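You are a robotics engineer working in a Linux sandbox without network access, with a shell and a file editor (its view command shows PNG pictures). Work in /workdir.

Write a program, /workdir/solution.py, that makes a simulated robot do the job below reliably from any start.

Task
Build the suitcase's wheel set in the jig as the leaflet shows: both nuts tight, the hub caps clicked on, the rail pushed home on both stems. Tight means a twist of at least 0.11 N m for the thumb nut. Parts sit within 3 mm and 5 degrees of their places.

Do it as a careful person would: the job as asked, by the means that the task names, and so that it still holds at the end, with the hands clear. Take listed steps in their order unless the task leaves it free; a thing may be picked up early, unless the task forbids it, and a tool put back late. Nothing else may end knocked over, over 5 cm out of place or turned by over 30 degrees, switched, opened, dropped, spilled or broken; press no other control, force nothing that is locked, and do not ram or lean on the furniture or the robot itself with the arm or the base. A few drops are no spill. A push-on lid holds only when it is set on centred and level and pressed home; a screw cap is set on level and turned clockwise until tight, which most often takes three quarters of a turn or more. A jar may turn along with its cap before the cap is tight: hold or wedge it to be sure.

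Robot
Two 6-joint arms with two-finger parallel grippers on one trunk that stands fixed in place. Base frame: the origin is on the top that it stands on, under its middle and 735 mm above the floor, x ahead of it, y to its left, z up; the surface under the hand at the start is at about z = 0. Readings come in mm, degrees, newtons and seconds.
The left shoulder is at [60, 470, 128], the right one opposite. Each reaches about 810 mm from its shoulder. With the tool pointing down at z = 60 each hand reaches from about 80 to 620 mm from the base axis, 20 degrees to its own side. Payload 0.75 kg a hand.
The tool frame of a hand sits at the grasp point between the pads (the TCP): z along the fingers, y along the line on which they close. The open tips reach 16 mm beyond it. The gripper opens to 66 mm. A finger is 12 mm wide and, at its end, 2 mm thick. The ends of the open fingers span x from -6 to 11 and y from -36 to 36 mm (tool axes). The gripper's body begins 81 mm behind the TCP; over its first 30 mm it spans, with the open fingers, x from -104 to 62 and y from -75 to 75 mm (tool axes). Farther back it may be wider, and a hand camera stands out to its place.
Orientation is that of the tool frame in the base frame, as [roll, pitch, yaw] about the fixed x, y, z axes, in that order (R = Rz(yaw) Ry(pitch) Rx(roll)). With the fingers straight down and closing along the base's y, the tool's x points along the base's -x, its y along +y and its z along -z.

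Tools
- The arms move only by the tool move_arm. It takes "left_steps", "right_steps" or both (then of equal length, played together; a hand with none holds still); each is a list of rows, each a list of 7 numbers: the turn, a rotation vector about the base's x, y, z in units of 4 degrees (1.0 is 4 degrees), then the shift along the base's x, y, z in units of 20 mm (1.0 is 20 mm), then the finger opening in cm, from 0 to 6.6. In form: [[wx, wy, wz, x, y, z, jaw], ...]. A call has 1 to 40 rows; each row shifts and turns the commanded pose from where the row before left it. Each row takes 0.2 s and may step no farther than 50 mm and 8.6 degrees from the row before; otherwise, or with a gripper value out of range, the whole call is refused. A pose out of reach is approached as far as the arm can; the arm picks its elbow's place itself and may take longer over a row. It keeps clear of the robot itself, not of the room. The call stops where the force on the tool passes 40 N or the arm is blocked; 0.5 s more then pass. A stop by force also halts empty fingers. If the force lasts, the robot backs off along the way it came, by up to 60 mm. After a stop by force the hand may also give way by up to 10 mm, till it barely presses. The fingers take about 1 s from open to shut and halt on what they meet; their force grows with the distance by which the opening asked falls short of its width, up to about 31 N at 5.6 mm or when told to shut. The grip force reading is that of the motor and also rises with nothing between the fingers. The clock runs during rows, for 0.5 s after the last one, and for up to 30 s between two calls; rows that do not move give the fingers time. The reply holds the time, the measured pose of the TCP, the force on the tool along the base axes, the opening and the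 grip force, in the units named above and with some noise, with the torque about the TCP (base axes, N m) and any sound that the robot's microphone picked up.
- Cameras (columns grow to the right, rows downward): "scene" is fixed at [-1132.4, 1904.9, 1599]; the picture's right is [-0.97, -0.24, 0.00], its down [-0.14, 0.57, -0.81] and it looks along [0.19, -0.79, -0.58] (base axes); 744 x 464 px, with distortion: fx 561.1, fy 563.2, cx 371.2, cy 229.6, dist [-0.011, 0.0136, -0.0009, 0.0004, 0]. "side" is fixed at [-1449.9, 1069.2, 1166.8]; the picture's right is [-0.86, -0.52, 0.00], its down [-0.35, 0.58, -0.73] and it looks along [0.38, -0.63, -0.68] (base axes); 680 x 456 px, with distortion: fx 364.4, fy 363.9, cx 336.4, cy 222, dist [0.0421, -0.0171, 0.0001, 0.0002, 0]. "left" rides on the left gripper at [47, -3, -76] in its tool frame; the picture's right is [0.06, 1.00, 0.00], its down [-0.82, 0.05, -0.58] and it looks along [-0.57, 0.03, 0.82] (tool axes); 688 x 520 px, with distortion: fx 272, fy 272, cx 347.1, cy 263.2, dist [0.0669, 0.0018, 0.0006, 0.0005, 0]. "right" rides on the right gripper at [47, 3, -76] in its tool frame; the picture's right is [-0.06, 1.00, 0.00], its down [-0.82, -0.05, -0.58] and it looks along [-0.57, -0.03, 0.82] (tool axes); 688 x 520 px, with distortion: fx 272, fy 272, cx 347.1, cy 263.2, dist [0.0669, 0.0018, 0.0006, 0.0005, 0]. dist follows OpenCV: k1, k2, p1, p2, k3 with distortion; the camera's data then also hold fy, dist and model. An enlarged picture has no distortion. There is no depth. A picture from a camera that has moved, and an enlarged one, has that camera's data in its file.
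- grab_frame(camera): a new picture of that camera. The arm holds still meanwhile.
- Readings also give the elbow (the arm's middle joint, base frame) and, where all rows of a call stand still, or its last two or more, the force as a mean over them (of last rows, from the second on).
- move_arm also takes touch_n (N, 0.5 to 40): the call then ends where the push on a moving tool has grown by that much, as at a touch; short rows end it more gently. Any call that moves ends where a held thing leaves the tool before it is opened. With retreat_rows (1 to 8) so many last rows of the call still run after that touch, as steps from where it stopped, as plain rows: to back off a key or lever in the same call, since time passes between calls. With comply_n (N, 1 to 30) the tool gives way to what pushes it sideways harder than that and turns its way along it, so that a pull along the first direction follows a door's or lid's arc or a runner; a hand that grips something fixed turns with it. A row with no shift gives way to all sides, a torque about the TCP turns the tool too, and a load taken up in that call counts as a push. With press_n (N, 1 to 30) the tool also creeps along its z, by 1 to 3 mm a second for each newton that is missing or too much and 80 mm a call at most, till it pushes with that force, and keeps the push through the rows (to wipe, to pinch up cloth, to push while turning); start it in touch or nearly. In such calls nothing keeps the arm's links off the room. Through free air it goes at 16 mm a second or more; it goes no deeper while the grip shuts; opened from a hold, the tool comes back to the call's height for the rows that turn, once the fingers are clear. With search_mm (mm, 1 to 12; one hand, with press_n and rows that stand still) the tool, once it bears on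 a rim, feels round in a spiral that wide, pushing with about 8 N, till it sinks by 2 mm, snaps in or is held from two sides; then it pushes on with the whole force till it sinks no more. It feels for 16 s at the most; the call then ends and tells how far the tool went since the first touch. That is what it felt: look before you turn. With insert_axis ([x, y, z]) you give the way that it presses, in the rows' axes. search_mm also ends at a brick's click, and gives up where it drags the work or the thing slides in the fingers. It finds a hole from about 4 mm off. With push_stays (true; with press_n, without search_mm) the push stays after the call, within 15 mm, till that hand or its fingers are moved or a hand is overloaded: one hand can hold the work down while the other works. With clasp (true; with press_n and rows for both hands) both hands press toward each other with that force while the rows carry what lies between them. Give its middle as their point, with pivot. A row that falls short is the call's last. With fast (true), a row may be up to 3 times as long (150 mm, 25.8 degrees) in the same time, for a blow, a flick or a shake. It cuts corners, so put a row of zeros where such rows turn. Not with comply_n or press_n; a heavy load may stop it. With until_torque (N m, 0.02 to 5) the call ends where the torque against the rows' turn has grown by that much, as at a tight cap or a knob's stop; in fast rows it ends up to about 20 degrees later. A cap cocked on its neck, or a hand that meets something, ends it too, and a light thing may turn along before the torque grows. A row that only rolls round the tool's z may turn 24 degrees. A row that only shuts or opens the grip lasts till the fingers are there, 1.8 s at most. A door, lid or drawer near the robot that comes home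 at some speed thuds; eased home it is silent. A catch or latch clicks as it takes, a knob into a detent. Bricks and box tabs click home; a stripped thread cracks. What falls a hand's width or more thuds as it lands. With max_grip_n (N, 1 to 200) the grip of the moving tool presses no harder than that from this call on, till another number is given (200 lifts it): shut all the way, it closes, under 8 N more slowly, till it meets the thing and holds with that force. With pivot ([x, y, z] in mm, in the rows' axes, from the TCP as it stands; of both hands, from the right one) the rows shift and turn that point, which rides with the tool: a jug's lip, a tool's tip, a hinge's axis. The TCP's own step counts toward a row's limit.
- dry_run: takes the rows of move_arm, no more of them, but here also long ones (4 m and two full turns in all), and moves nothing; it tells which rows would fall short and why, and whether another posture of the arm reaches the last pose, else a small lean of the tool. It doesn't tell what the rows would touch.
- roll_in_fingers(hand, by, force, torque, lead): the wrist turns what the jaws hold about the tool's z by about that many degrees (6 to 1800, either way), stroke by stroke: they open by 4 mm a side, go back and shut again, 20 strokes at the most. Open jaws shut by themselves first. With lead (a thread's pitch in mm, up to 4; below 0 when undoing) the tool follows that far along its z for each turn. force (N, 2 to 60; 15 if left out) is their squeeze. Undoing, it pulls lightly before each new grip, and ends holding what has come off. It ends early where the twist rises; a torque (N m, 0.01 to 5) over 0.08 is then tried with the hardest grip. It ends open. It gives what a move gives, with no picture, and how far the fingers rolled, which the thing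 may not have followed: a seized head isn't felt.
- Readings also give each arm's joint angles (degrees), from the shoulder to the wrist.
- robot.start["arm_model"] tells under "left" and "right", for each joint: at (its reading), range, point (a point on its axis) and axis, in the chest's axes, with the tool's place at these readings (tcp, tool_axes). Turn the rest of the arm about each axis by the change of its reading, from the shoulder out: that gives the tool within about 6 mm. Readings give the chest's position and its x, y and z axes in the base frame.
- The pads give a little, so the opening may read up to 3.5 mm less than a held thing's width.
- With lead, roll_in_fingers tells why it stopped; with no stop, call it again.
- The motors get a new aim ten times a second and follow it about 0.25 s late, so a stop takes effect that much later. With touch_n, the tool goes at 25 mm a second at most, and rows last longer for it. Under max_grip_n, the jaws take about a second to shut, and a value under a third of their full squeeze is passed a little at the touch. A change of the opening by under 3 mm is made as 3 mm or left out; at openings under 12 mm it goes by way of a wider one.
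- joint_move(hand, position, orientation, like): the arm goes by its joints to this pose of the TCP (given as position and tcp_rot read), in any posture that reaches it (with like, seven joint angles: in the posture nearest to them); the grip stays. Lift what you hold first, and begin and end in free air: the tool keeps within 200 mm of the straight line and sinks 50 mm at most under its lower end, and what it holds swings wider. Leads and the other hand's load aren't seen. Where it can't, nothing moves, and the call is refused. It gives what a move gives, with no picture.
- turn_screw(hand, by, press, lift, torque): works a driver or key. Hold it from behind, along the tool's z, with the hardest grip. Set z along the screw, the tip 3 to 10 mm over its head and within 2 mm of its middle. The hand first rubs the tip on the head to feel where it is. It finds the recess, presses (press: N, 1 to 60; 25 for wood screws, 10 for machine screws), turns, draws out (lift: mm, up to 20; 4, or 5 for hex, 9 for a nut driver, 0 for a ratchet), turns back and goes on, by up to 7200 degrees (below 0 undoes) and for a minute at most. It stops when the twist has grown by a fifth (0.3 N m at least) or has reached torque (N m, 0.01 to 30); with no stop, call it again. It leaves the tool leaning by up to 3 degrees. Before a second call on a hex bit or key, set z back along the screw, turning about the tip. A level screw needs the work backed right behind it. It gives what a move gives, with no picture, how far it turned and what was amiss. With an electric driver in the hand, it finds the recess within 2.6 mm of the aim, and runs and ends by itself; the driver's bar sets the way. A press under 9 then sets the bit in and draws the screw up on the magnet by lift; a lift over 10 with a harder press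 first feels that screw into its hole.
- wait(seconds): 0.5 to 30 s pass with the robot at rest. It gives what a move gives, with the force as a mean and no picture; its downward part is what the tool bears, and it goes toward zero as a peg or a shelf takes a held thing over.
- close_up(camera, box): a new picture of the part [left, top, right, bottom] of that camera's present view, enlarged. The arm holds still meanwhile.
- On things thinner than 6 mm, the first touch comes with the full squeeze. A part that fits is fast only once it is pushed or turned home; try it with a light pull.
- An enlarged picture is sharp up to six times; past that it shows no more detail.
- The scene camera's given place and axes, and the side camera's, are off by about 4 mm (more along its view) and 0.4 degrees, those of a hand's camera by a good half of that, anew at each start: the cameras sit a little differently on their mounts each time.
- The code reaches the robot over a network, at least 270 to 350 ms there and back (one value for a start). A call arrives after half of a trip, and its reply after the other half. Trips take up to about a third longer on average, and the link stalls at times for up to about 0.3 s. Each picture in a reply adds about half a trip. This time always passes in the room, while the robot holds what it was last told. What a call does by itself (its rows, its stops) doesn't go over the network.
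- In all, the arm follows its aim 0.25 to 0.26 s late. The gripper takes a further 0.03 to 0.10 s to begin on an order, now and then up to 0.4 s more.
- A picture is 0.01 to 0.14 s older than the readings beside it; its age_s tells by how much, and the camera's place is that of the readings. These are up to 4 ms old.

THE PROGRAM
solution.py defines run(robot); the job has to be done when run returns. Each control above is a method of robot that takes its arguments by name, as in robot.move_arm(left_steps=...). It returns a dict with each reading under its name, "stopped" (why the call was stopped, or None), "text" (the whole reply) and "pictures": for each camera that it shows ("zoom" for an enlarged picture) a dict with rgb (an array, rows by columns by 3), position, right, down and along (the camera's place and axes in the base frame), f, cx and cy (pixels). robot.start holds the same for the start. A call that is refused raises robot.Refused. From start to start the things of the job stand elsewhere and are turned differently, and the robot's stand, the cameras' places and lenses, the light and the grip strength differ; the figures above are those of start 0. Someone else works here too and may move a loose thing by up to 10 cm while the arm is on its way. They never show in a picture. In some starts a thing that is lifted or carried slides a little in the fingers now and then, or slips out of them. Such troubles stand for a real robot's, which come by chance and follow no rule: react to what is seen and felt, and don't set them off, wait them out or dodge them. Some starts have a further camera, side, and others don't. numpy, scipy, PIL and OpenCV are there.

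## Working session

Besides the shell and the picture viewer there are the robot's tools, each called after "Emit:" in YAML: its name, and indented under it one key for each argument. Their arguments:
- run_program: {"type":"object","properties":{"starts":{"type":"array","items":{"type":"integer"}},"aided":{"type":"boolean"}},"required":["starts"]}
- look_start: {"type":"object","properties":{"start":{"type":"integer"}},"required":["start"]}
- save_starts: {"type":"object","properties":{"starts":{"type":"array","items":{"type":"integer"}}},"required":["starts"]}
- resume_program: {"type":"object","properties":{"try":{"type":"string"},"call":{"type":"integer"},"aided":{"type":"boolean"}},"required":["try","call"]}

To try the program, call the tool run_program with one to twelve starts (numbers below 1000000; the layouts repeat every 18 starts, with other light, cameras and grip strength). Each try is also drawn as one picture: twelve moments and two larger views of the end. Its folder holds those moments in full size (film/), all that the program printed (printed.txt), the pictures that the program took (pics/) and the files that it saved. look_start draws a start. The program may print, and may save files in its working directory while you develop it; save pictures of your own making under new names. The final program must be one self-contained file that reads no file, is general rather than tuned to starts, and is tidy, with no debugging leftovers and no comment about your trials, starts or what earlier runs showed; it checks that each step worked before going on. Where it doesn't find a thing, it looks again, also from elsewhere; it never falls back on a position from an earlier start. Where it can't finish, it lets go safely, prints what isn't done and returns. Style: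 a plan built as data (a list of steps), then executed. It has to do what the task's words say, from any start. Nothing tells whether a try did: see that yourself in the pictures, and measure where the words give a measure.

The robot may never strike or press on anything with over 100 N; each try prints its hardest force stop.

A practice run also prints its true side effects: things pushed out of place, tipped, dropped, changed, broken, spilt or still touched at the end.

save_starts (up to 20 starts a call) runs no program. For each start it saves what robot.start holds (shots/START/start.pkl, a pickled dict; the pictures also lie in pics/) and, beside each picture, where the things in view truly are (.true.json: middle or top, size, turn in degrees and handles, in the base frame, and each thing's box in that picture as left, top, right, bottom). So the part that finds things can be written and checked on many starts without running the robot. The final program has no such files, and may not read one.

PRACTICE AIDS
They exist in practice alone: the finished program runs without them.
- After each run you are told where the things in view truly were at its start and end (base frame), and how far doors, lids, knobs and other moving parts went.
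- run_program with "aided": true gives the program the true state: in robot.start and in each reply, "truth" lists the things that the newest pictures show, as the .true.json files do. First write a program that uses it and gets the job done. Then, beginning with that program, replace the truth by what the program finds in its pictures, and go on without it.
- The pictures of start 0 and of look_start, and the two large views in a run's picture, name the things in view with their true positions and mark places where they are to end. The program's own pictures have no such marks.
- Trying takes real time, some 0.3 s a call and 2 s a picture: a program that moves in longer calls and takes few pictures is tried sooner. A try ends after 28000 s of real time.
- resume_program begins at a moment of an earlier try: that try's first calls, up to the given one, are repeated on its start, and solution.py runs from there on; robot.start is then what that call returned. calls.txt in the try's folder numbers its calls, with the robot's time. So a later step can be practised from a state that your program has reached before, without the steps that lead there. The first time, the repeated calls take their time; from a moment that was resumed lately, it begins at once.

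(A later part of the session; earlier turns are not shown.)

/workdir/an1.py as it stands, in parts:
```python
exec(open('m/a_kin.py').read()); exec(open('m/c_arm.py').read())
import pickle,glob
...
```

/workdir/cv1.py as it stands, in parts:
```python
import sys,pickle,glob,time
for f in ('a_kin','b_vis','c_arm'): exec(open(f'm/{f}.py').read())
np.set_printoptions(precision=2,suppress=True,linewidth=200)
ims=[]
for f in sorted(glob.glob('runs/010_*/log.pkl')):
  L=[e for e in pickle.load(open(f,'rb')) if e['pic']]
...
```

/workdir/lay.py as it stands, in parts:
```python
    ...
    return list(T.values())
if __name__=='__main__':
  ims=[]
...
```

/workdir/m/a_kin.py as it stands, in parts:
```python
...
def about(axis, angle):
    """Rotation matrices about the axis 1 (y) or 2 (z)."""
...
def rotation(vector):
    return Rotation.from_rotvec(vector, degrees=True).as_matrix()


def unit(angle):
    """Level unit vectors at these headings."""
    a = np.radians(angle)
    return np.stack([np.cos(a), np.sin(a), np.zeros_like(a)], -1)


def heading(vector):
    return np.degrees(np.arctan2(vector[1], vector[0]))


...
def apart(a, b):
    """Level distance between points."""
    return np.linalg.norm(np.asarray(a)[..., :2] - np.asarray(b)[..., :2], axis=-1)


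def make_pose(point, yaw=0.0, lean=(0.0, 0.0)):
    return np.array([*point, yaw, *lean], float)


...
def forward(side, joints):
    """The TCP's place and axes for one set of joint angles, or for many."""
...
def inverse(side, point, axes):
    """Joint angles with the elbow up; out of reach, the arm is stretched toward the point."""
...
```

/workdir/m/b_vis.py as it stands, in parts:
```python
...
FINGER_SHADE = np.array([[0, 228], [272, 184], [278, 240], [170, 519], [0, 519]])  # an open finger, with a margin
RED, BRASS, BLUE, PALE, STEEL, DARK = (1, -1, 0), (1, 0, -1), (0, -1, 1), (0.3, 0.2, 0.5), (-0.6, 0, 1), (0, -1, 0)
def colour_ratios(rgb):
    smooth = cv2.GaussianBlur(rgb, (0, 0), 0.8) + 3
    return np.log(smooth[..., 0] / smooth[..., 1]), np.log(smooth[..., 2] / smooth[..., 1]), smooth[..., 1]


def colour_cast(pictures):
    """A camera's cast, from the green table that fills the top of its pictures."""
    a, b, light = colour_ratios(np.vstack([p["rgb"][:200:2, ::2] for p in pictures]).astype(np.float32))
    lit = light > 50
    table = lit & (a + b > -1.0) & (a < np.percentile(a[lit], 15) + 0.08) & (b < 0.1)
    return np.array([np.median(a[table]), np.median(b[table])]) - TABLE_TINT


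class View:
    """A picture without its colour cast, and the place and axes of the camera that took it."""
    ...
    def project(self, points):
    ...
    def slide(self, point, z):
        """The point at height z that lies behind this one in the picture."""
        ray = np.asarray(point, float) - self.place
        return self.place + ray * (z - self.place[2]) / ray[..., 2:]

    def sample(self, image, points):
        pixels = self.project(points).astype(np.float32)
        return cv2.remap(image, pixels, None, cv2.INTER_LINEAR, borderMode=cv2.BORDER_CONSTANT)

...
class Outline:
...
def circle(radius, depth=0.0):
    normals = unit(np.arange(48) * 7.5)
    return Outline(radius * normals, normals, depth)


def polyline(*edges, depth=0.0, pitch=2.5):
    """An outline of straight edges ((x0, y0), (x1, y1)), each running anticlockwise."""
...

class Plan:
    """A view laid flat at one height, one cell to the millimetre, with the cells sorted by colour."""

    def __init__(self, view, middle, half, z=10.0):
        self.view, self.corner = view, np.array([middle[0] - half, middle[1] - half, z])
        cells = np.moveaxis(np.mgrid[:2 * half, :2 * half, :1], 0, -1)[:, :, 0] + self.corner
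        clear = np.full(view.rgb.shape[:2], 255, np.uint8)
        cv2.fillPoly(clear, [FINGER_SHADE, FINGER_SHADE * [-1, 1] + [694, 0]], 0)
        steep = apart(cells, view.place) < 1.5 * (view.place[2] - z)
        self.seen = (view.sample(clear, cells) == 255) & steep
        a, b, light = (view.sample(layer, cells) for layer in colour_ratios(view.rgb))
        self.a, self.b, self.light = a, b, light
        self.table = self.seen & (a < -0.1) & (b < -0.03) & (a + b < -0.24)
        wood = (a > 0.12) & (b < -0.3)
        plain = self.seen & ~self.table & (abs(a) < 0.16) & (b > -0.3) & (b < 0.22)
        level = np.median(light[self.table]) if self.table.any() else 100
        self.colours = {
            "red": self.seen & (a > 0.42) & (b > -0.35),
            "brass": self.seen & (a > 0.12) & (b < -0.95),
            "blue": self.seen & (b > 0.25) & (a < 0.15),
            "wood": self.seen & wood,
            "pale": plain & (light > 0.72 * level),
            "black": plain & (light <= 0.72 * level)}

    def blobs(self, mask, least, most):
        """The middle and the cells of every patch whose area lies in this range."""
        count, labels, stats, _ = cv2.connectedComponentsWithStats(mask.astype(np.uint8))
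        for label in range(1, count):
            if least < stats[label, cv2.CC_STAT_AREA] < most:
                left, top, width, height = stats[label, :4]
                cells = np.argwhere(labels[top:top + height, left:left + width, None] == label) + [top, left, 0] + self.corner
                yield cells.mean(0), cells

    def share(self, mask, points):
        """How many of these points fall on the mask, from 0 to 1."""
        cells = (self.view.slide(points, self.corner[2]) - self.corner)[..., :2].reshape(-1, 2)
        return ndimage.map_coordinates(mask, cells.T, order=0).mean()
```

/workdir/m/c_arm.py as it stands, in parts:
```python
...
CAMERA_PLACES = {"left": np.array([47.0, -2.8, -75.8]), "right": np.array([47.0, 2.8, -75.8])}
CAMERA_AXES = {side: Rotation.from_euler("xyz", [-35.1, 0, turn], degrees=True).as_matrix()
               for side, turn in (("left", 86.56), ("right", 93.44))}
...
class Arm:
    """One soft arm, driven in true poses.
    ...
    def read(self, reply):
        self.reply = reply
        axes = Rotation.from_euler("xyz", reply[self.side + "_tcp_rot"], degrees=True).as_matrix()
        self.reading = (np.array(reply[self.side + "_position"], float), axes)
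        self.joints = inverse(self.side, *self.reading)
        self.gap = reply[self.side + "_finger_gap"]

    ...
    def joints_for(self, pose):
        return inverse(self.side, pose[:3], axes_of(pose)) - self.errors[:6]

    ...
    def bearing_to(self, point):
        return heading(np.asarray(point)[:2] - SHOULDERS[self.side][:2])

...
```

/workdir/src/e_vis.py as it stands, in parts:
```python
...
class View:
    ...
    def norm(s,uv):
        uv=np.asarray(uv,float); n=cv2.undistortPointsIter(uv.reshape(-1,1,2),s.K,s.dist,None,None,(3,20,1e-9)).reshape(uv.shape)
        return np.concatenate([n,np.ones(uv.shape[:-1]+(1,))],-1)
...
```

View /workdir/v/a.png

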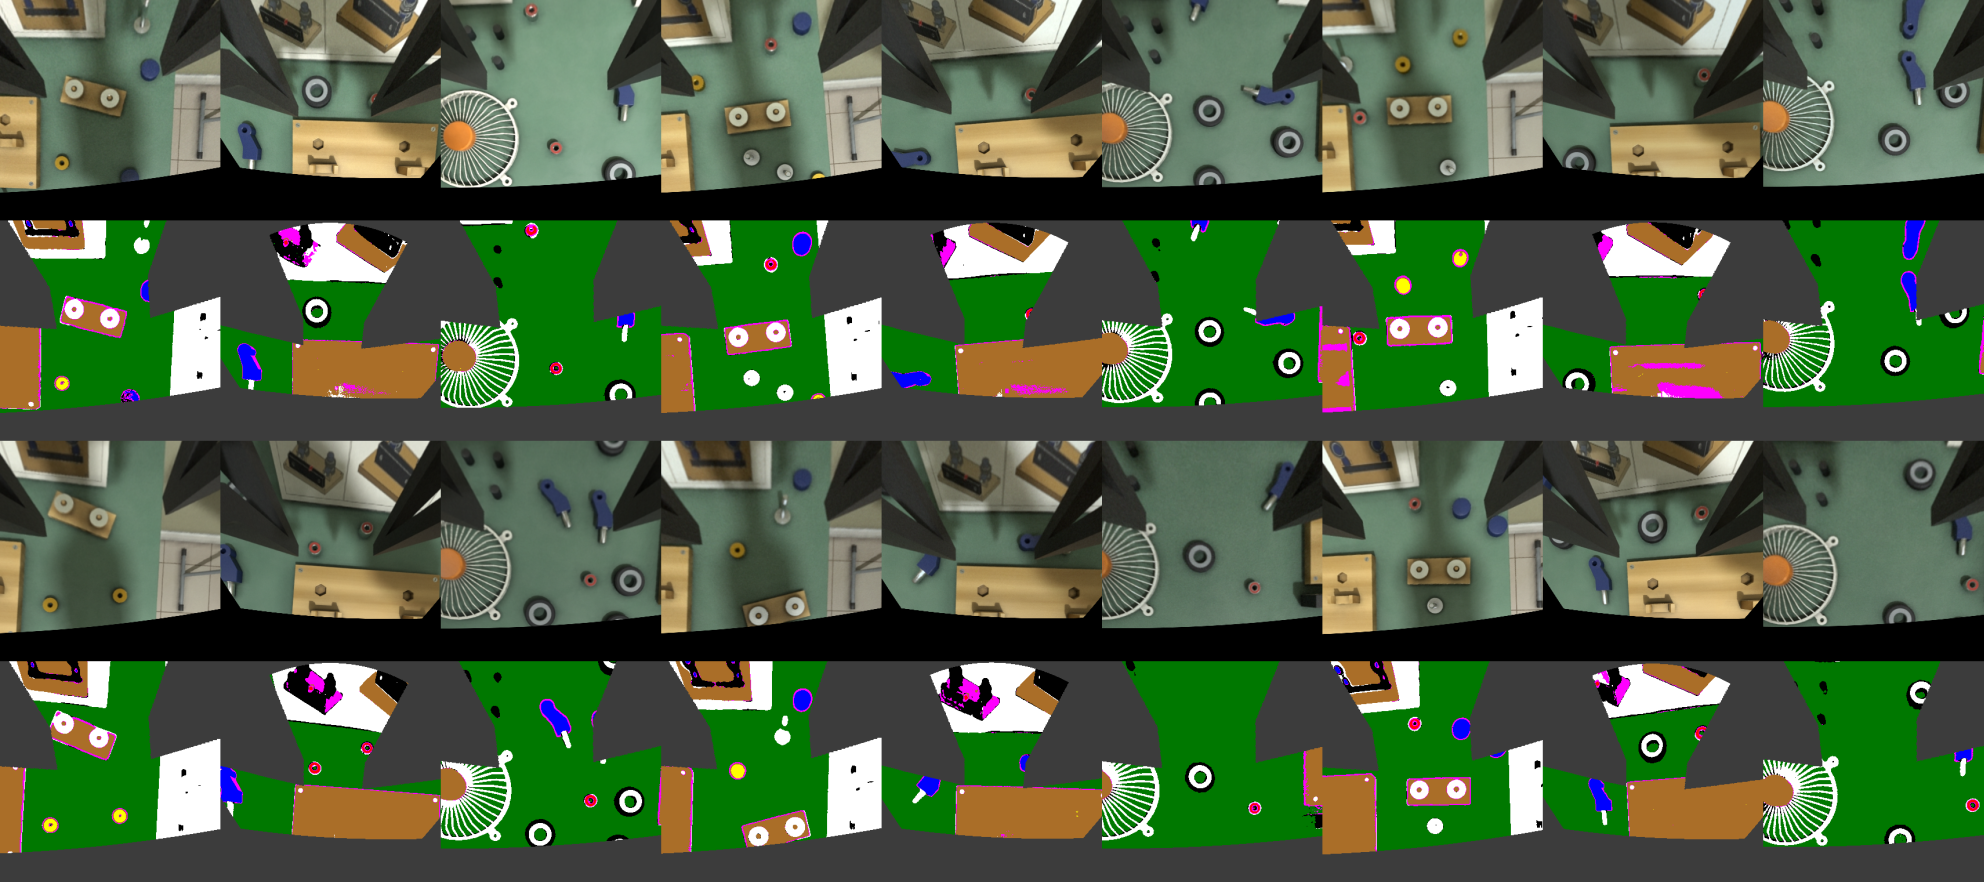

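```bash
cd /workdir; python - <<'E'
s=open('m/b_vis.py').read()
s=s[:s.index('class Plan:')]
s+='''class Plan:
    """A view laid flat at one height, one cell to the millimetre, with the cells sorted by colour."""

    def __init__(self, view, middle, half, z=10.0):
        self.view, self.corner = view, np.array([middle[0] - half, middle[1] - half, z])
        cells = np.moveaxis(np.mgrid[:2 * half, :2 * half, :1], 0, -1)[:, :, 0] + self.corner
        pixels = view.project(cells).astype(np.float32)
        clear = np.ones(view.rgb.shape[:2], np.float32)
        cv2.fillPoly(clear, [FINGER_SHADE, FINGER_SHADE * [-1, 1] + [694, 0]], 0)
        clear, a, b, light = (cv2.remap(layer, pixels, None, cv2.INTER_LINEAR) for layer in (clear, *colour_ratios(view.rgb)))
        self.seen = (clear > 0.99) & (apart(cells, view.place) < 1.3 * (view.place[2] - z))
        table = (a < -0.1) & (b < -0.03) & (a + b < -0.24)
        grey = ~table & (abs(a) < 0.16) & (b > -0.3) & (b < 0.17)
        colours = {"table": table, "grey": grey, "black": grey & (light < 0.62 * ndimage.maximum_filter(light, 19)),
                   "red": (a > 0.38) & (b > -0.35), "brass": (a > 0.12) & (b < -0.95),
                   "blue": (b >= 0.17) & (a < 0.15), "wood": (a > -0.03) & (b < -0.22)}
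        self.colours = {name: (mask & self.seen).astype(np.float32) for name, mask in colours.items()}

    def match(self, bands, least):
        """Points round which each band (colour, inner and outer radius, wanted or not) looks as it should."""
        score = np.ones(self.seen.shape, np.float32)
        for colour, inner, outer, wanted in bands:
            radii = np.hypot(*np.mgrid[-int(outer):int(outer) + 1, -int(outer):int(outer) + 1])
            band = ((radii >= inner) & (radii <= outer)).astype(np.float32)
            hits, seen = (cv2.filter2D(layer, -1, band / band.sum(), borderType=cv2.BORDER_CONSTANT)
                          for layer in (self.colours[colour], self.seen.astype(np.float32)))
            share = np.clip(hits / np.maximum(seen, 0.1), 0, 1)
            score *= (share if wanted else (1 - share) ** 2) * (seen > (0.85 if wanted else 0.6))
        labels, count = ndimage.label(score > least)
        return [self.corner + [*cell, 0] for cell in ndimage.center_of_mass(score, labels, range(1, count + 1))]

    def patches(self, colour, least, most):
        """The cells of every patch of this colour whose area lies in this range."""
        labels, _ = ndimage.label(self.colours[colour])
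        for label, box in enumerate(ndimage.find_objects(labels), 1):
            cells = np.argwhere(labels[box][..., None] == label)
            if least < len(cells) < most:
                yield cells + [box[0].start, box[1].start, 0] + self.corner


@dataclass
class Kind:
    """What a kind of part looks like, and how it is held."""
    name: str
    outline: Outline
    colour: tuple  # weights of red, green and blue whose sum falls at the outline
    face: float  # height of the outline over the part's foot
    bands: tuple = ()
    width: float = 0.0  # between the fingers
    tips: float = 0.0  # height of the fingertips over the part's foot
    height: float = 0.0
    foot: float = 0.0  # height of the foot where the part is laid out


LEG_EDGES = (((-50, -23), (-28, -23)), ((-28, -23), (-7, -10)), ((-4, 10), (-28, 3)), ((-28, 3), (-50, 3)))
LEG_BOSS = unit(np.arange(-105, 100, 12.0))


def leg_outline(side=1):
    edges = polyline(*LEG_EDGES)
    flip = [1, side, 1]
    return Outline(np.vstack([edges.points, 11 * LEG_BOSS]) * flip, np.vstack([edges.normals, LEG_BOSS]) * flip, 13.0)


RAIL_OUTLINE = polyline(((-97, -11), (97, -11)), ((97, 11), (-97, 11)), depth=43, pitch=8)
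RAIL_ENDS = polyline(((100, -8), (100, 8)), ((-100, 8), (-100, -8)), pitch=1.5)
RAIL_OUTLINE = Outline(np.vstack([RAIL_OUTLINE.points, RAIL_ENDS.points]), np.vstack([RAIL_OUTLINE.normals, RAIL_ENDS.normals]), 43.0)

AXLE = Kind("axle", circle(13.0), PALE, 8.0, (("grey", 6, 11.5, True), ("grey", 16.5, 19.5, False)), 8.0, 30.0, 62.0)
WHEEL = Kind("wheel", circle(18.6), PALE, 12.0, (("black", 20.5, 24, True), ("grey", 13.5, 17, True), ("black", 13.5, 17, False)), 52.0, 2.0, 12.0)
BEARING = Kind("bearing", circle(9.7), RED, 13.0, (("red", 7, 9, True), ("red", 13, 16, False)), 22.0, 6.0, 13.0)
LEG = Kind("leg", leg_outline(), BLUE, 13.0, (), 22.0, 2.0, 13.0)
WASHER = Kind("washer", circle(15.4), PALE, 4.0, (("grey", 7.5, 14, True), ("grey", 19, 22, False)), 31.0, -1.0, 4.0, 18.0)
NUT = Kind("nut", circle(12.5), BRASS, 9.0, (("brass", 6.5, 11, True), ("brass", 18, 21, False)), 26.0, 2.0, 9.0)
CAP = Kind("cap", circle(16.0, 12.5), BLUE, 12.5, (("blue", 0, 14, True), ("blue", 23, 27, False)), 32.0, 3.0, 12.5)
RAIL = Kind("rail", RAIL_OUTLINE, (1, -2, 1), 43.0, (), 22.0, 15.0, 43.0)
SCREW = Kind("screw", circle(4.0), STEEL, 18.0, (("wood", 0, 2.5, False), ("wood", 5.7, 7.3, True)))
PARTS = (AXLE, WHEEL, BEARING, LEG, WASHER, NUT, CAP, RAIL)
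LANDMARKS = (WHEEL, BEARING, WASHER, NUT, SCREW)


def guesses(plan, kind):
    """Rough places and turns at which a part of this kind may lie."""
    if kind is LEG:
        for cells in plan.patches("blue", 800, 2600):
            middle = plan.view.slide(cells.mean(0), 7.0)
            along = heading(np.linalg.eigh(np.cov(cells[:, :2].T))[1][:, 1])
            for yaw in (along - LEG_SLANT, along - LEG_SLANT + 180):
                yield middle - about(2, yaw) @ LEG_MIDDLE, yaw
    elif kind is RAIL:
        grey, table = (cv2.resize(plan.colours[c], None, fx=0.25, fy=0.25, interpolation=cv2.INTER_AREA) for c in ("grey", "table"))
        offsets, best = np.moveaxis(np.mgrid[-32:33, -32:33], 0, -1) * 4.0, (0.0,)
        for yaw in range(0, 180, 4):
            along, across = np.moveaxis(abs(offsets @ about(2, yaw)[:2, :2]), -1, 0)
            body, ends = (along < 98) & (across < 10), (along > 108) & (along < 128) & (across < 10)
            flanks = (along < 98) & (across > 14) & (across < 45)
            pattern = body / body.sum() - 0.5 * flanks / flanks.sum() - 0.5 * ends / ends.sum()
            score = cv2.filter2D(grey, -1, pattern.astype(np.float32), borderType=cv2.BORDER_CONSTANT)
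            best = max(best, (score.max(), yaw, np.unravel_index(score.argmax(), score.shape)))
        if best[0] > 0.6:
            yield plan.view.slide(plan.corner + [4 * best[2][0] + 1.5, 4 * best[2][1] + 1.5, 0], 21.0), best[1]
    else:
        for point in plan.match(kind.bands, 0.62 if kind is CAP else 0.45):
            yield plan.view.slide(point, kind.foot + kind.face - kind.outline.depth / 2), 0.0


LEG_MIDDLE, LEG_SLANT = np.array([-22.0, -6.0, 0.0]), 17.0


def detect(plan, kind):
    """The fitted outlines of all parts of this kind that a plan shows."""
    found = []
    for point, yaw in guesses(plan, kind):
        span = {"rail": 12.0, "leg": 5.0, "screw": 1.5}.get(kind.name, 2.5)
        fit = plan.view.fit(kind.outline, kind.colour, [*point[:2], kind.foot + kind.face], yaw, span)
        if fit and fit.share > 0.65 and abs(fit.growth) < 1.1 and all(apart(fit.centre, f.centre) > 5 for f in found):
            found.append(fit)
    return found


'''
open('m/b_vis.py','w').write(s)
s=open('m/c_arm.py').read()
s+='''    def cameras(self, joints, errors):
        """The true place and axes of the hand's camera."""
        point, axes = forward(self.side, joints + errors[:6])
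        return point + axes @ (CAMERA_PLACES[self.side] + errors[6:9]), axes @ rotation([*errors[9:], 0]) @ CAMERA_AXES[self.side]

    def joints_in(self, picture):
        """The joint readings at the moment of a picture, from the camera's data."""
        u, _, v = np.linalg.svd(np.column_stack([picture[key] for key in ("right", "down", "along")]))
        axes = self.skew[1].T @ u @ v @ CAMERA_AXES[self.side].T
        return inverse(self.side, picture["position"] - self.skew[0] - axes @ CAMERA_PLACES[self.side], axes)

    def view_of(self, picture):
        return View(picture, self.cast, *self.cameras(self.joints_in(picture), self.errors))

    def calibrate(self, shots):
        """Find the errors that make the landmarks of all (reading, picture) pairs fall together."""
        pictures = [picture for _, picture in shots]
        self.cast = colour_cast(pictures)
        turns = [np.column_stack([p[key] for key in ("right", "down", "along")]) @ (axes @ CAMERA_AXES[self.side]).T for (_, axes), p in shots]
        shifts = [p["position"] - point - axes @ CAMERA_PLACES[self.side] for (point, axes), p in shots]
        self.skew = (np.median(shifts, 0), Rotation.from_matrix(turns).mean().as_matrix())
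        joints = np.array([self.joints_in(p) for p in pictures])
        doubt = np.array([1, 1, 1, 3, 3, 3, 3, 3, 3, 0.25, 0.25])
        for gates in ((45, 30, 20, 12, 6), (6, 3, 2)):
            marks = []
            for shot, picture in enumerate(pictures):
                view = self.view_of(picture)
                plan = Plan(view, view.place, int(min(1.2 * view.place[2], 340)))
                marks += [(shot, k, fit.centre[2], *(fit.centre - view.place) @ view.axes)
                          for k, kind in enumerate(LANDMARKS) for fit in detect(plan, kind)]
            shot, kind, z, rays = np.split(np.array(marks), [1, 2, 3], 1)
            shot, kind, z, ranges = shot[:, 0].astype(int), kind[:, 0], z[:, 0], np.linalg.norm(rays, axis=1)

            def landmarks(errors):
                places, axes = self.cameras(joints, errors)
                ways = np.einsum("nij,nj->ni", axes[shot], rays)
                return (places[shot] + ways * ((z - places[shot, 2]) / ways[:, 2])[:, None])[:, :2]

            for gate in gates:
                points = landmarks(self.errors)
                close = (apart(points[:, None], points[None]) < gate) & (kind[:, None] == kind)
                i, j = np.nonzero(np.triu(close, 1))
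                weights = (300 / np.hypot(ranges[i], ranges[j]) / np.sqrt(close.sum(1)[i]))[:, None]

                def misfit(errors):
                    points = landmarks(errors)
                    return np.concatenate([((points[i] - points[j]) * weights).ravel(), 0.15 * errors / doubt])

                self.errors = least_squares(misfit, self.errors, loss="soft_l1", f_scale=gate / 20).x
        self.debug = (marks, landmarks(self.errors))
        return np.median(abs(misfit(self.errors))), len(set(i) | set(j))

'''
open('m/c_arm.py','w').write(s)
E
cat > cv2_.py <<'E'
import sys,pickle,glob,time
for f in ('a_kin','b_vis','c_arm'): exec(open(f'm/{f}.py').read())
np.set_printoptions(precision=2,suppress=True,linewidth=200)
class Rb: start=pickle.load(open('shots/0/start.pkl','rb'))
for f in sorted(glob.glob('runs/010_*/log.pkl')):
  L=[e for e in pickle.load(open(f,'rb')) if e['pic']]; out={}
  for side in ('right','left'):
    a=Arm(Rb,side); t=time.time(); P=[(e['reading'],e['pic']) for e in L if e['side']==side]
    r=a.calibrate(P); print(f[9:-8],side,np.round(r,2),len(a.debug[0]),a.errors,round(time.time()-t))
    out[side]=(a.errors,a.skew,a.cast)
  pickle.dump(out,open(f.replace('log','cal'),'wb'))
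E
python cv2_.py
```

```text
start0 right [ 0.06 71.  ] 86 [ 0.04  0.18 -0.54  1.98  3.33 -2.35  2.48  1.45 -4.48 -0.1   0.04] 17
start0 left [ 0.04 29.  ] 33 [ 0.01  0.26 -0.13  1.77  0.64 -0.09  1.22  0.45 -2.56 -0.17  0.07] 9
start105 right [ 0.06 66.  ] 77 [-0.03  0.03  0.17 -0.11 -0.78  4.66  1.17 -2.37  2.58  0.15  0.25] 17
start105 left [ 0.04 29.  ] 35 [ 0.    0.05 -0.29  0.31 -1.03 -2.59 -0.86  2.12  0.24  0.01 -0.16] 9
start21 right [ 0.06 75.  ] 90 [ 0.06  0.03 -0.11 -0.14  2.57  2.39 -2.65 -1.54  2.46 -0.08  0.13] 17
start21 left [ 0.07 20.  ] 34 [ 0.01 -0.46  0.33 -3.58  0.42 -2.61 -1.98  0.95  1.53 -0.22  0.3 ] 9
start42 right [ 0.07 70.  ] 80 [ 0.02  0.3  -0.39 -3.25  0.35 -1.98  2.96  2.01 -2.22 -0.05  0.01] 17
start42 left [ 0.05 34.  ] 35 [ 0.   -0.02 -0.07 -0.6  -0.89 -4.05 -1.48  2.34  3.99 -0.01 -0.33] 9
start64 right [ 0.06 50.  ] 69 [ 0.06 -0.03 -0.02 -0.78  0.09 -1.26 -3.05 -0.04  2.12 -0.15 -0.01] 17
start64 left [ 0.04 20.  ] 34 [-0.01 -0.05  0.07 -4.92 -2.47  3.17 -1.12  1.04  2.29 -0.17  0.12] 9
start85 right [ 0.1 68. ] 85 [ 0.   -0.4  -0.44  5.5  -1.44 -0.35  1.3   1.43  0.79  0.   -0.  ] 17
start85 left [ 0.05 24.  ] 36 [ 0.01 -0.06  0.4   1.59 -0.59 -3.91  2.17  0.75  0.65  0.02 -0.17] 10
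```

```bash
cd /workdir; cat > cv3.py <<'E'
import sys,pickle,glob,time
for f in ('a_kin','b_vis','c_arm'): exec(open(f'm/{f}.py').read())
from lay import things
np.set_printoptions(precision=2,suppress=True,linewidth=200)
class Rb: start=pickle.load(open('shots/0/start.pkl','rb'))
def miss(a,e_true,P):
    """aim at a point seen from a hover; where the TCP truly lands"""
    e=a.errors; q=a.joints_for(make_pose(np.array(P)+[0,0,70],a.bearing_to(P)*0.5))
    pt,Rt=a.cameras(q,e_true); pe,Re=a.cameras(q,e); ray=Re@Rt.T@(P-pt); S=pe+ray*(P[2]-pe[2])/ray[2]
    return forward(a.side,a.joints_for(make_pose(S,a.bearing_to(P)*0.5))+e_true[:6])[0]-P
if __name__=='__main__':
  a=Arm(Rb,'right'); L=[e for e in pickle.load(open('runs/007_start0/log.pkl','rb')) if e['kind']=='pic'][13:]
  rp=lambda r:(np.array(r['right_position']),Rotation.from_euler('xyz',r['right_tcp_rot'],degrees=True).as_matrix())
  print(a.calibrate([(rp(e['r']),e['pic']) for e in L]),a.errors); ref=a.errors
  a.errors=pickle.load(open('runs/010_start0/cal.pkl','rb'))['right'][0]
  print([miss(a,ref,np.array(P,float)) for P in ((375,-100,20),(375,-250,70),(150,-200,10),(500,-450,10),(250,30,10))])
  for f in sorted(glob.glob('runs/010_*/log.pkl')):
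    L=[e for e in pickle.load(open(f,'rb')) if e['pic']]; C=pickle.load(open(f.replace('log','cal'),'rb')); s=int(f[14:-8])%18
    D=[]
    for side in C:
        a=Arm(Rb,side); a.errors,a.skew,a.cast=C[side]
        for n,e in enumerate([e for e in L if e['side']==side]):
            v=a.view_of(e['pic']); pl=Plan(v,v.place,int(min(1.2*v.place[2],340)))
            D+=[(k.name,side,n,fit) for k in PARTS+(SCREW,) for fit in detect(pl,k)]
    pickle.dump([(k,sd,n,f_.centre,f_.yaw,f_.growth,f_.share,f_.contrast) for k,sd,n,f_ in D],open(f.replace('log','det'),'wb'))
    print(f[9:-8])
    for k in PARTS+(SCREW,):
        cl=[]
        for _,sd,n,fit in [d for d in D if d[0]==k.name]:
            for c in cl:
                if apart(c[0][1].centre,fit.centre)<22: c.append((sd,fit)); break
            else: cl.append([(sd,fit)])
        print('  ',k.name,' '.join(f"({c[0][1].centre[0]:.0f},{c[0][1].centre[1]:.0f})x{len(c)}" for c in cl),'g',np.round(np.median([d[3].growth for d in D if d[0]==k.name] or [9]),2))
E
python cv3.py
```

```text
(np.float64(0.036889390717288494), 220) [-0.04  0.15 -0.54  1.98  3.41 -2.37  2.67  1.46 -4.47 -0.12 -0.04]
[array([-0.03, -0.03,  0.28]), array([-0.01, -0.03,  0.22]), array([-0.  , -0.01,  0.17]), array([-0.02, -0.06,  0.25]), array([-0.04, -0.03,  0.3 ])]
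start0
   axle (208,-238)x5 (534,-469)x2 (416,391)x1 g 0.55
   wheel (134,-35)x4 (454,-83)x7 (212,40)x6 (609,65)x2 g 0.15
   bearing (443,-187)x5 (444,17)x8 (256,149)x5 (514,194)x3 g -0.22
   leg (383,41)x7 (103,97)x3 g -0.47
   washer (406,-421)x7 (419,-360)x9 g 0.14
   nut (292,-338)x5 (453,-244)x7 g -0.02
   cap (271,-462)x3 (461,-488)x4 g -0.74
   rail  g 9.0
   screw (233,-234)x1 (253,-287)x8 (545,-294)x3 (393,-54)x10 (396,-285)x7 (556,-125)x1 (617,-138)x1 (625,-117)x3 (647,-87)x2 (251,-55)x9 (560,-213)x1 (442,17)x1 (657,253)x1 (573,344)x1 (726,353)x1 g -0.07
start105
   axle (305,-459)x3 (335,-404)x7 g 0.6
   wheel (109,4)x3 (213,143)x4 (288,8)x12 (341,150)x5 g 0.28
   bearing (233,-469)x3 (523,-452)x5 (460,-181)x5 (470,5)x8 g -0.16
   leg (369,14)x11 (578,176)x3 g -0.15
   washer (402,-389)x8 (405,-451)x5 g -0.02
   nut (471,-320)x8 (286,-515)x1 g -0.12
   cap (236,-387)x2 (559,-509)x2 g -0.61
   rail (101,-148)x2 g -0.22
   screw (266,-292)x7 (408,-292)x5 (625,-373)x1 (470,-323)x1 (572,-168)x1 (666,-167)x1 (408,-60)x11 (672,-90)x3 (673,-250)x1 (605,-113)x1 (266,-59)x8 (466,3)x1 (644,1)x1 (665,4)x2 (680,-13)x1 (727,-7)x1 g -0.07
start21
   axle (296,-466)x3 (477,-297)x6 g 0.72
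   wheel (350,9)x10 (114,71)x3 (259,105)x5 (529,155)x3 g 0.28
   bearing (49,-64)x4 (179,-170)x4 (388,-319)x8 (489,-209)x6 g -0.18
   leg (397,94)x4 (448,95)x5 g -0.35
   washer (397,-452)x5 (397,-389)x9 g 0.15
   nut (473,-395)x7 (515,-494)x4 g 0.11
   cap (135,-276)x2 (220,-409)x3 g -0.63
   rail (122,-115)x1 g -0.29
   screw (256,-291)x6 (398,-291)x6 (552,-340)x2 (398,-59)x10 (554,-173)x1 (577,-101)x2 (589,-151)x2 (585,-128)x1 (608,-110)x1 (255,-59)x7 (566,-316)x1 (553,293)x1 (608,330)x1 (579,4)x1 (614,-10)x4 (643,-13)x2 (672,13)x1 (684,-6)x1 (716,28)x1 g -0.12
start42
   axle (67,-266)x2 (213,-450)x3 g 0.65
   wheel (215,14)x7 (300,0)x12 (227,157)x4 (539,53)x3 g 0.29
   bearing (225,-277)x3 (455,-89)x9 (497,-179)x7 (297,69)x9 g -0.18
   leg (440,63)x6 (451,154)x6 g -0.3
   washer (465,-435)x6 (485,-376)x7 g 0.19
   nut (316,-357)x6 (336,-476)x3 g 0.01
   cap (115,-360)x3 (223,-218)x4 g -0.68
   rail  g 9.0
   screw (267,-297)x4 (553,-400)x1 (570,-233)x2 (413,-68)x11 (659,-479)x1 (682,-200)x1 (409,-299)x7 (605,-181)x1 (271,-66)x8 (474,-373)x1 (456,-432)x1 g -0.03
start64
   axle (222,-359)x3 (477,-457)x4 (160,-58)x2 g 0.6
   wheel (52,-180)x1 (118,43)x3 (304,133)x2 (563,64)x2 g 0.27
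   bearing (121,-101)x3 (125,-169)x2 (251,48)x10 g -0.29
   leg (457,-14)x5 (463,-168)x1 g -0.23
   washer (304,-420)x4 (321,-480)x2 g 0.22
   nut (415,-380)x10 (169,-53)x4 g 0.09
   cap (187,-489)x3 (541,-490)x1 g -0.72
   rail  g 9.0
   screw (265,-292)x4 (396,-588)x3 (421,-547)x1 (556,-331)x1 (553,-221)x3 (407,-61)x11 (637,-3)x2 (635,-36)x2 (583,-169)x1 (407,-293)x6 (265,-61)x9 (266,-232)x1 (573,-190)x1 (562,-362)x1 (578,-239)x1 (565,-34)x3 (606,-42)x1 (631,-73)x1 (658,-51)x1 (664,-83)x1 (675,-20)x1 (718,320)x3 (241,-109)x1 g -0.07
start85
   axle (110,-169)x3 (327,-397)x4 (125,-230)x1 g 0.61
   wheel (473,-79)x8 (199,0)x6 (215,109)x4 (483,85)x4 g 0.32
   bearing (285,-5)x14 (509,-361)x6 (487,-161)x4 (123,-31)x4 g -0.14
   leg (413,29)x5 (562,130)x4 g -0.23
   washer (388,-434)x4 (388,-371)x7 g 0.26
   nut (124,-230)x2 (221,-417)x3 g 0.04
   cap (464,-505)x5 (499,-444)x5 g -0.55
   rail  g 9.0
   screw (122,-230)x1 (266,-279)x5 (352,-403)x1 (677,-107)x2 (402,-44)x10 (578,-161)x1 (584,-80)x2 (661,48)x3 (705,-22)x3 (260,-48)x8 (597,-132)x1 (409,-276)x6 (109,-446)x2 (599,26)x1 (622,35)x2 (627,12)x2 (649,25)x2 (720,357)x1 (724,19)x1 g -0.04
```

```bash
cd /workdir; cat > cv4.py <<'E'
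import sys,pickle,glob,time,json
for f in ('a_kin','b_vis','c_arm'): exec(open(f'm/{f}.py').read())
np.set_printoptions(precision=2,suppress=True,linewidth=200)
class Rb: start=pickle.load(open('shots/0/start.pkl','rb'))
def arm(run,side='right'):
    a=Arm(Rb,side); a.errors,a.skew,a.cast=pickle.load(open(run+'/cal.pkl','rb'))[side]; return a
def load(f):
    p=json.load(open(f+'.json')); p['rgb']=cv2.imread(f+'.png')[...,::-1]; p['position']=np.array(p['position']); return p
def ortho(v,c,yaw,hx,hy,s=6,grid=10,gain=1):
    g=np.moveaxis(np.mgrid[hx:-hx:-1/s,hy:-hy:-1/s,:1],0,-1)[:,:,0]; im=(gain*v.sample(v.rgb,g@about(2,yaw).T+c)).clip(0,255).astype(np.uint8)[...,::-1].copy()
    if grid:
      for x in range(-hx//grid*grid,hx+1,grid):
        for y in range(-hy//grid*grid,hy+1,grid): cv2.circle(im,(int((hy-y)*s),int((hx-x)*s)),2 if x==y==0 else 1,(0,255,255),-1)
    return im
if __name__=='__main__':
    a=arm('runs/010_start0'); v=a.view_of(load('runs/005_start0/pics/046_zoom'))
    fit=detect(Plan(v,[360,40],70),LEG); print(fit,v.place)
    h=v.fit(circle(11,13),BLUE,fit[0].centre); print(h)
    A=ortho(v,fit[0].centre-about(2,fit[0].yaw)@[30,0,0],fit[0].yaw,50,30,8)
    B=ortho(v,fit[0].centre-about(2,fit[0].yaw)@[30,0,6.5],fit[0].yaw,50,30,8)
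    D=pickle.load(open('runs/010_start0/det.pkl','rb')); S=np.array([d[3] for d in D if d[0]=='screw' and d[1]=='right'])
    S=np.array([np.median(S[apart(S,p)<5],0) for p in ((253,-287),(393,-54),(396,-285),(251,-55))]); c=S.mean(0); yaw=heading(S[1]+S[2]-S[0]-S[3]); print(c,yaw,heading(S[1]+S[3]-S[0]-S[2])-90,(S-c)@about(2,yaw))
    v=a.view_of(load('runs/005_start0/pics/052_zoom')); print(v.place)
    C=ortho(v,c+about(2,yaw)@[20,-70,0],yaw,50,40,8); Dd=ortho(v,c+about(2,yaw)@[20,-70,15],yaw,50,40,8)
    cv2.imwrite('v/a.png',np.hstack([A,B,C,Dd]))
E
python cv4.py
```

```text
[] [303.95  26.68 183.04]Traceback (most recent call last):
  File "/workdir/cv4.py", line 18, in <module>
    h=v.fit(circle(11,13),BLUE,fit[0].centre); print(h)
                               ~~~^^^
IndexError: list index out of range
```

View /workdir/v/a.png

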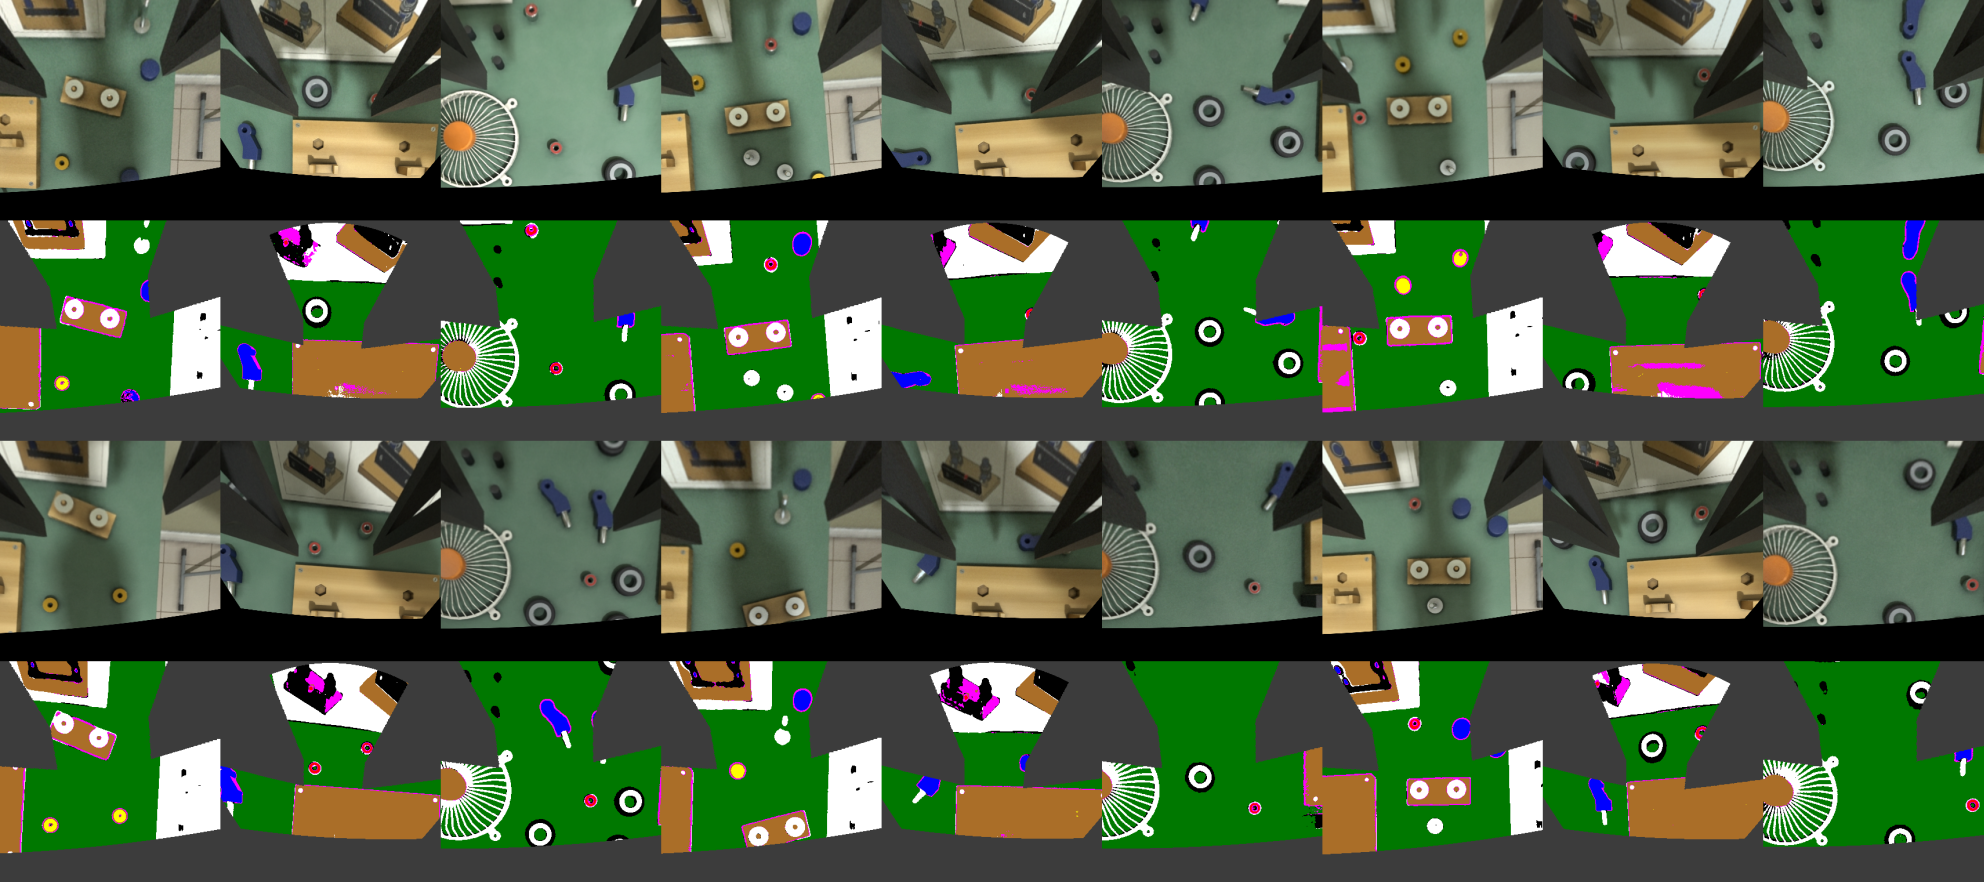

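```bash
cd /workdir; sed -i 's/fit=detect(Plan(v,\[360,40\],70),LEG)/fit=[v.fit(LEG.outline,BLUE,[383,41,13],-5,5)]/' cv4.py; rm v/a.png; python cv4.py
```

```text
[Fit(centre=array([383.05,  44.39,  13.  ]), yaw=np.float64(-0.7012911217543282), growth=np.float64(-0.05353307046088393), share=np.float64(0.5283018867924528), contrast=np.float64(12.50289662601867))] [303.95  26.68 183.04]
Fit(centre=array([382.45,  43.66,  13.  ]), yaw=np.float64(2.3344501033245815e-13), growth=np.float64(0.7794409961299859), share=np.float64(0.6458333333333334), contrast=np.float64(12.083250813222161))
[ 323.25 -170.21   18.  ] 0.6244881918643037 0.7032996117675765 [[ -71.01 -115.77    0.  ]
 [  70.65  115.93    0.  ]
 [  71.33 -115.93    0.  ]
 [ -70.96  115.77    0.  ]]
[ 305.99 -259.49  193.59]
```

View /workdir/v/a.png

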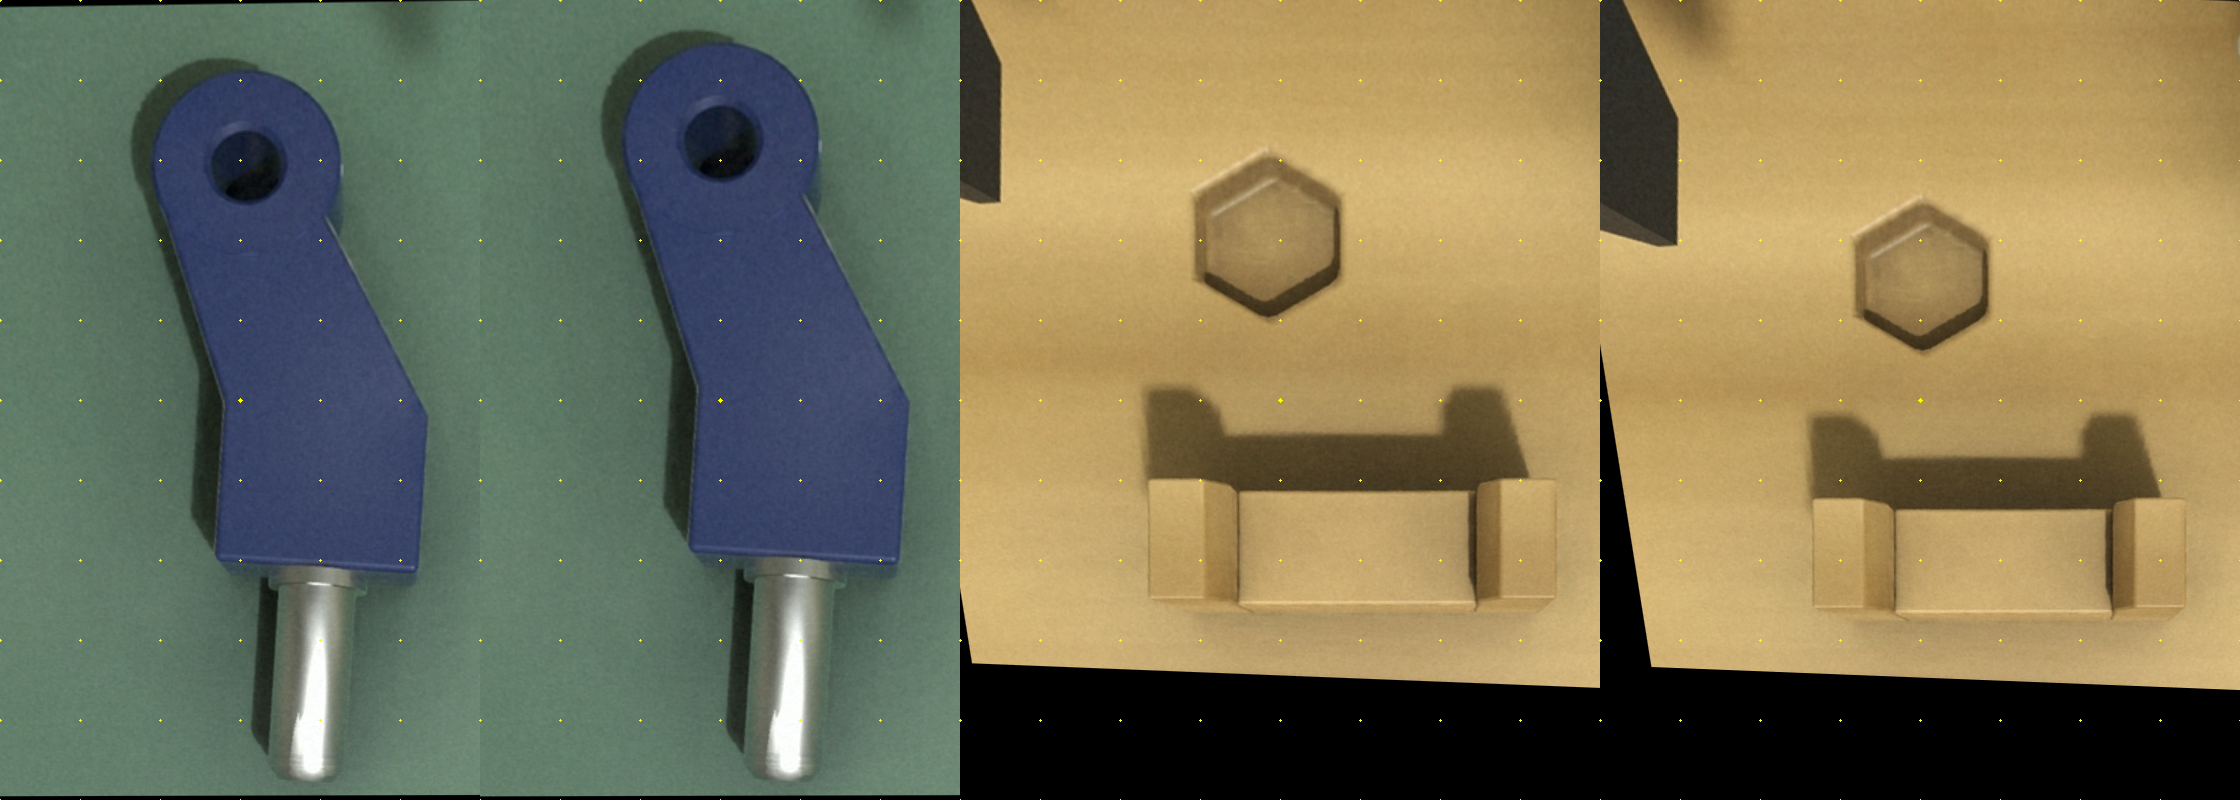

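```bash
cd /workdir; python - <<'E'
s=open('m/b_vis.py').read()
s=s.replace("LEG_EDGES = (((-50, -23), (-28, -23)), ((-28, -23), (-7, -10)), ((-4, 10), (-28, 3)), ((-28, 3), (-50, 3)))",
"LEG_EDGES = (((-49, -24.6), (-30.3, -24.6)), ((-30.3, -24.6), (-7.5, -11.1)), ((-5.3, 10.4), (-30, 0.7)), ((-30, 0.7), (-49, 0.7)))")
s=s.replace("11 * LEG_BOSS","11.8 * LEG_BOSS").replace('(), 22.0, 2.0, 13.0)','(), 23.5, 2.0, 13.0)')
s=s.replace("np.array([-22.0, -6.0, 0.0]), 17.0","np.array([-21.0, -6.6, 0.0]), 19.0")
s=s.replace('circle(13.0), PALE, 8.0','circle(13.4), PALE, 8.0').replace("circle(18.6)","circle(18.8)").replace("circle(16.0, 12.5)","circle(15.8, 9.0)")
open('m/b_vis.py','w').write(s)
E
cat > cv5.py <<'E'
from cv4 import *
ims=[]
for s,c,idx in ((0,(100,-256),(0,6,7)),(42,(125,-145),(0,6,7)),(64,(225,-142),(0,6,7)),(85,(215,-160),(0,6,7))):
    run=f'runs/010_start{s}'; a=arm(run); L=[e for e in pickle.load(open(run+'/log.pkl','rb')) if e['pic']]
    for i in idx:
        v=a.view_of(L[i]['pic']); pl=Plan(v,c,140); im=ortho(v,np.array([*c,10.]),0,140,140,1,0)
        m=np.dstack([pl.colours['grey'],pl.colours['table'],~pl.seen*0.5])[::-1,::-1]*255
        for p,y in guesses(pl,RAIL): f=v.fit(RAIL.outline,RAIL.colour,[*p[:2],43],y,12); print(s,i,p,y,f and (f.centre,round(f.yaw,1),round(f.growth,2),round(f.share,2)))
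        ims.append(np.vstack([im,m.astype(np.uint8)]))
cv2.imwrite('v/a.png',cv2.resize(np.vstack([np.hstack(ims[:6]),np.hstack(ims[6:])]),None,fx=.85,fy=.85,interpolation=cv2.INTER_AREA))
for s in (64,85): print([(d[1],d[2],d[3].round(),round(d[5],1),round(d[6],2),round(d[7])) for d in pickle.load(open(f'runs/010_start{s}/det.pkl','rb')) if d[0]=='axle'])
E
python cv5.py | sed 's/np.float64//g'
```

```text
0 0 [ 103.8  -250.78   21.  ] 76 (array([ 105.52, -259.05,   43.  ]), (77.9), (2.41), (0.6))
42 0 [ 128.25 -143.82   21.  ] 84 (array([ 129.34, -141.93,   43.  ]), (82.5), (-2.53), (0.9))
42 7 [ 130.07 -125.07   21.  ] 84 (array([ 128.66, -130.62,   43.  ]), (82.4), (-0.15), (0.51))
64 0 [ 235.99 -179.39   21.  ] 88 (array([ 227.03, -173.59,   43.  ]), (90.4), (0.28), (0.49))
64 6 [ 228.7  -144.03   21.  ] 92 (array([ 230.24, -143.22,   43.  ]), (90.4), (-1.18), (0.49))
64 7 [ 225.79 -133.56   21.  ] 84 (array([ 226.25, -142.87,   43.  ]), (90.5), (-0.92), (0.6))
85 0 [ 229.78 -154.08   21.  ] 96 (array([ 219.42, -156.35,   43.  ]), (95.6), (-0.81), (0.65))
85 6 [ 222.37 -157.27   21.  ] 96 (array([ 222.25, -155.61,   43.  ]), (97.1), (-0.95), (0.53))
85 7 [ 219.45 -169.78   21.  ] 104 (array([ 221.74, -158.52,   43.  ]), (95.2), (1.61), (0.56))
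[('right', 0, array([ 222., -359.,    8.]), (0.7), (0.83), 25), ('right', 1, array([ 222., -359.,    8.]), (0.6), (0.98), 25), ('right', 1, array([ 477., -457.,    8.]), (0.6), (0.69), 7), ('right', 2, array([ 476., -457.,    8.]), (0.7), (0.85), 16), ('right', 3, array([ 476., -457.,    8.]), (0.7), (0.9), 27), ('right', 11, array([ 476., -457.,    8.]), (0.6), (0.69), 12), ('right', 12, array([ 222., -359.,    8.]), (0.9), (0.9), 37), ('left', 6, array([160., -58.,   8.]), (-0.5), (1.0), 51), ('left', 10, array([160., -58.,   8.]), (-0.5), (0.9), 64)]
[('right', 0, array([ 110., -169.,    8.]), (0.4), (0.81), 28), ('right', 1, array([ 327., -397.,    8.]), (0.8), (0.9), 43), ('right', 2, array([ 327., -396.,    8.]), (0.7), (1.0), 52), ('right', 7, array([ 110., -168.,    8.]), (0.5), (1.0), 69), ('right', 11, array([ 326., -398.,    8.]), (0.8), (0.9), 47), ('right', 13, array([ 112., -169.,    8.]), (0.5), (0.88), 59), ('right', 13, array([ 125., -230.,    8.]), (-0.5), (1.0), 57), ('right', 14, array([ 327., -398.,    8.]), (0.7), (0.92), 41)]
```

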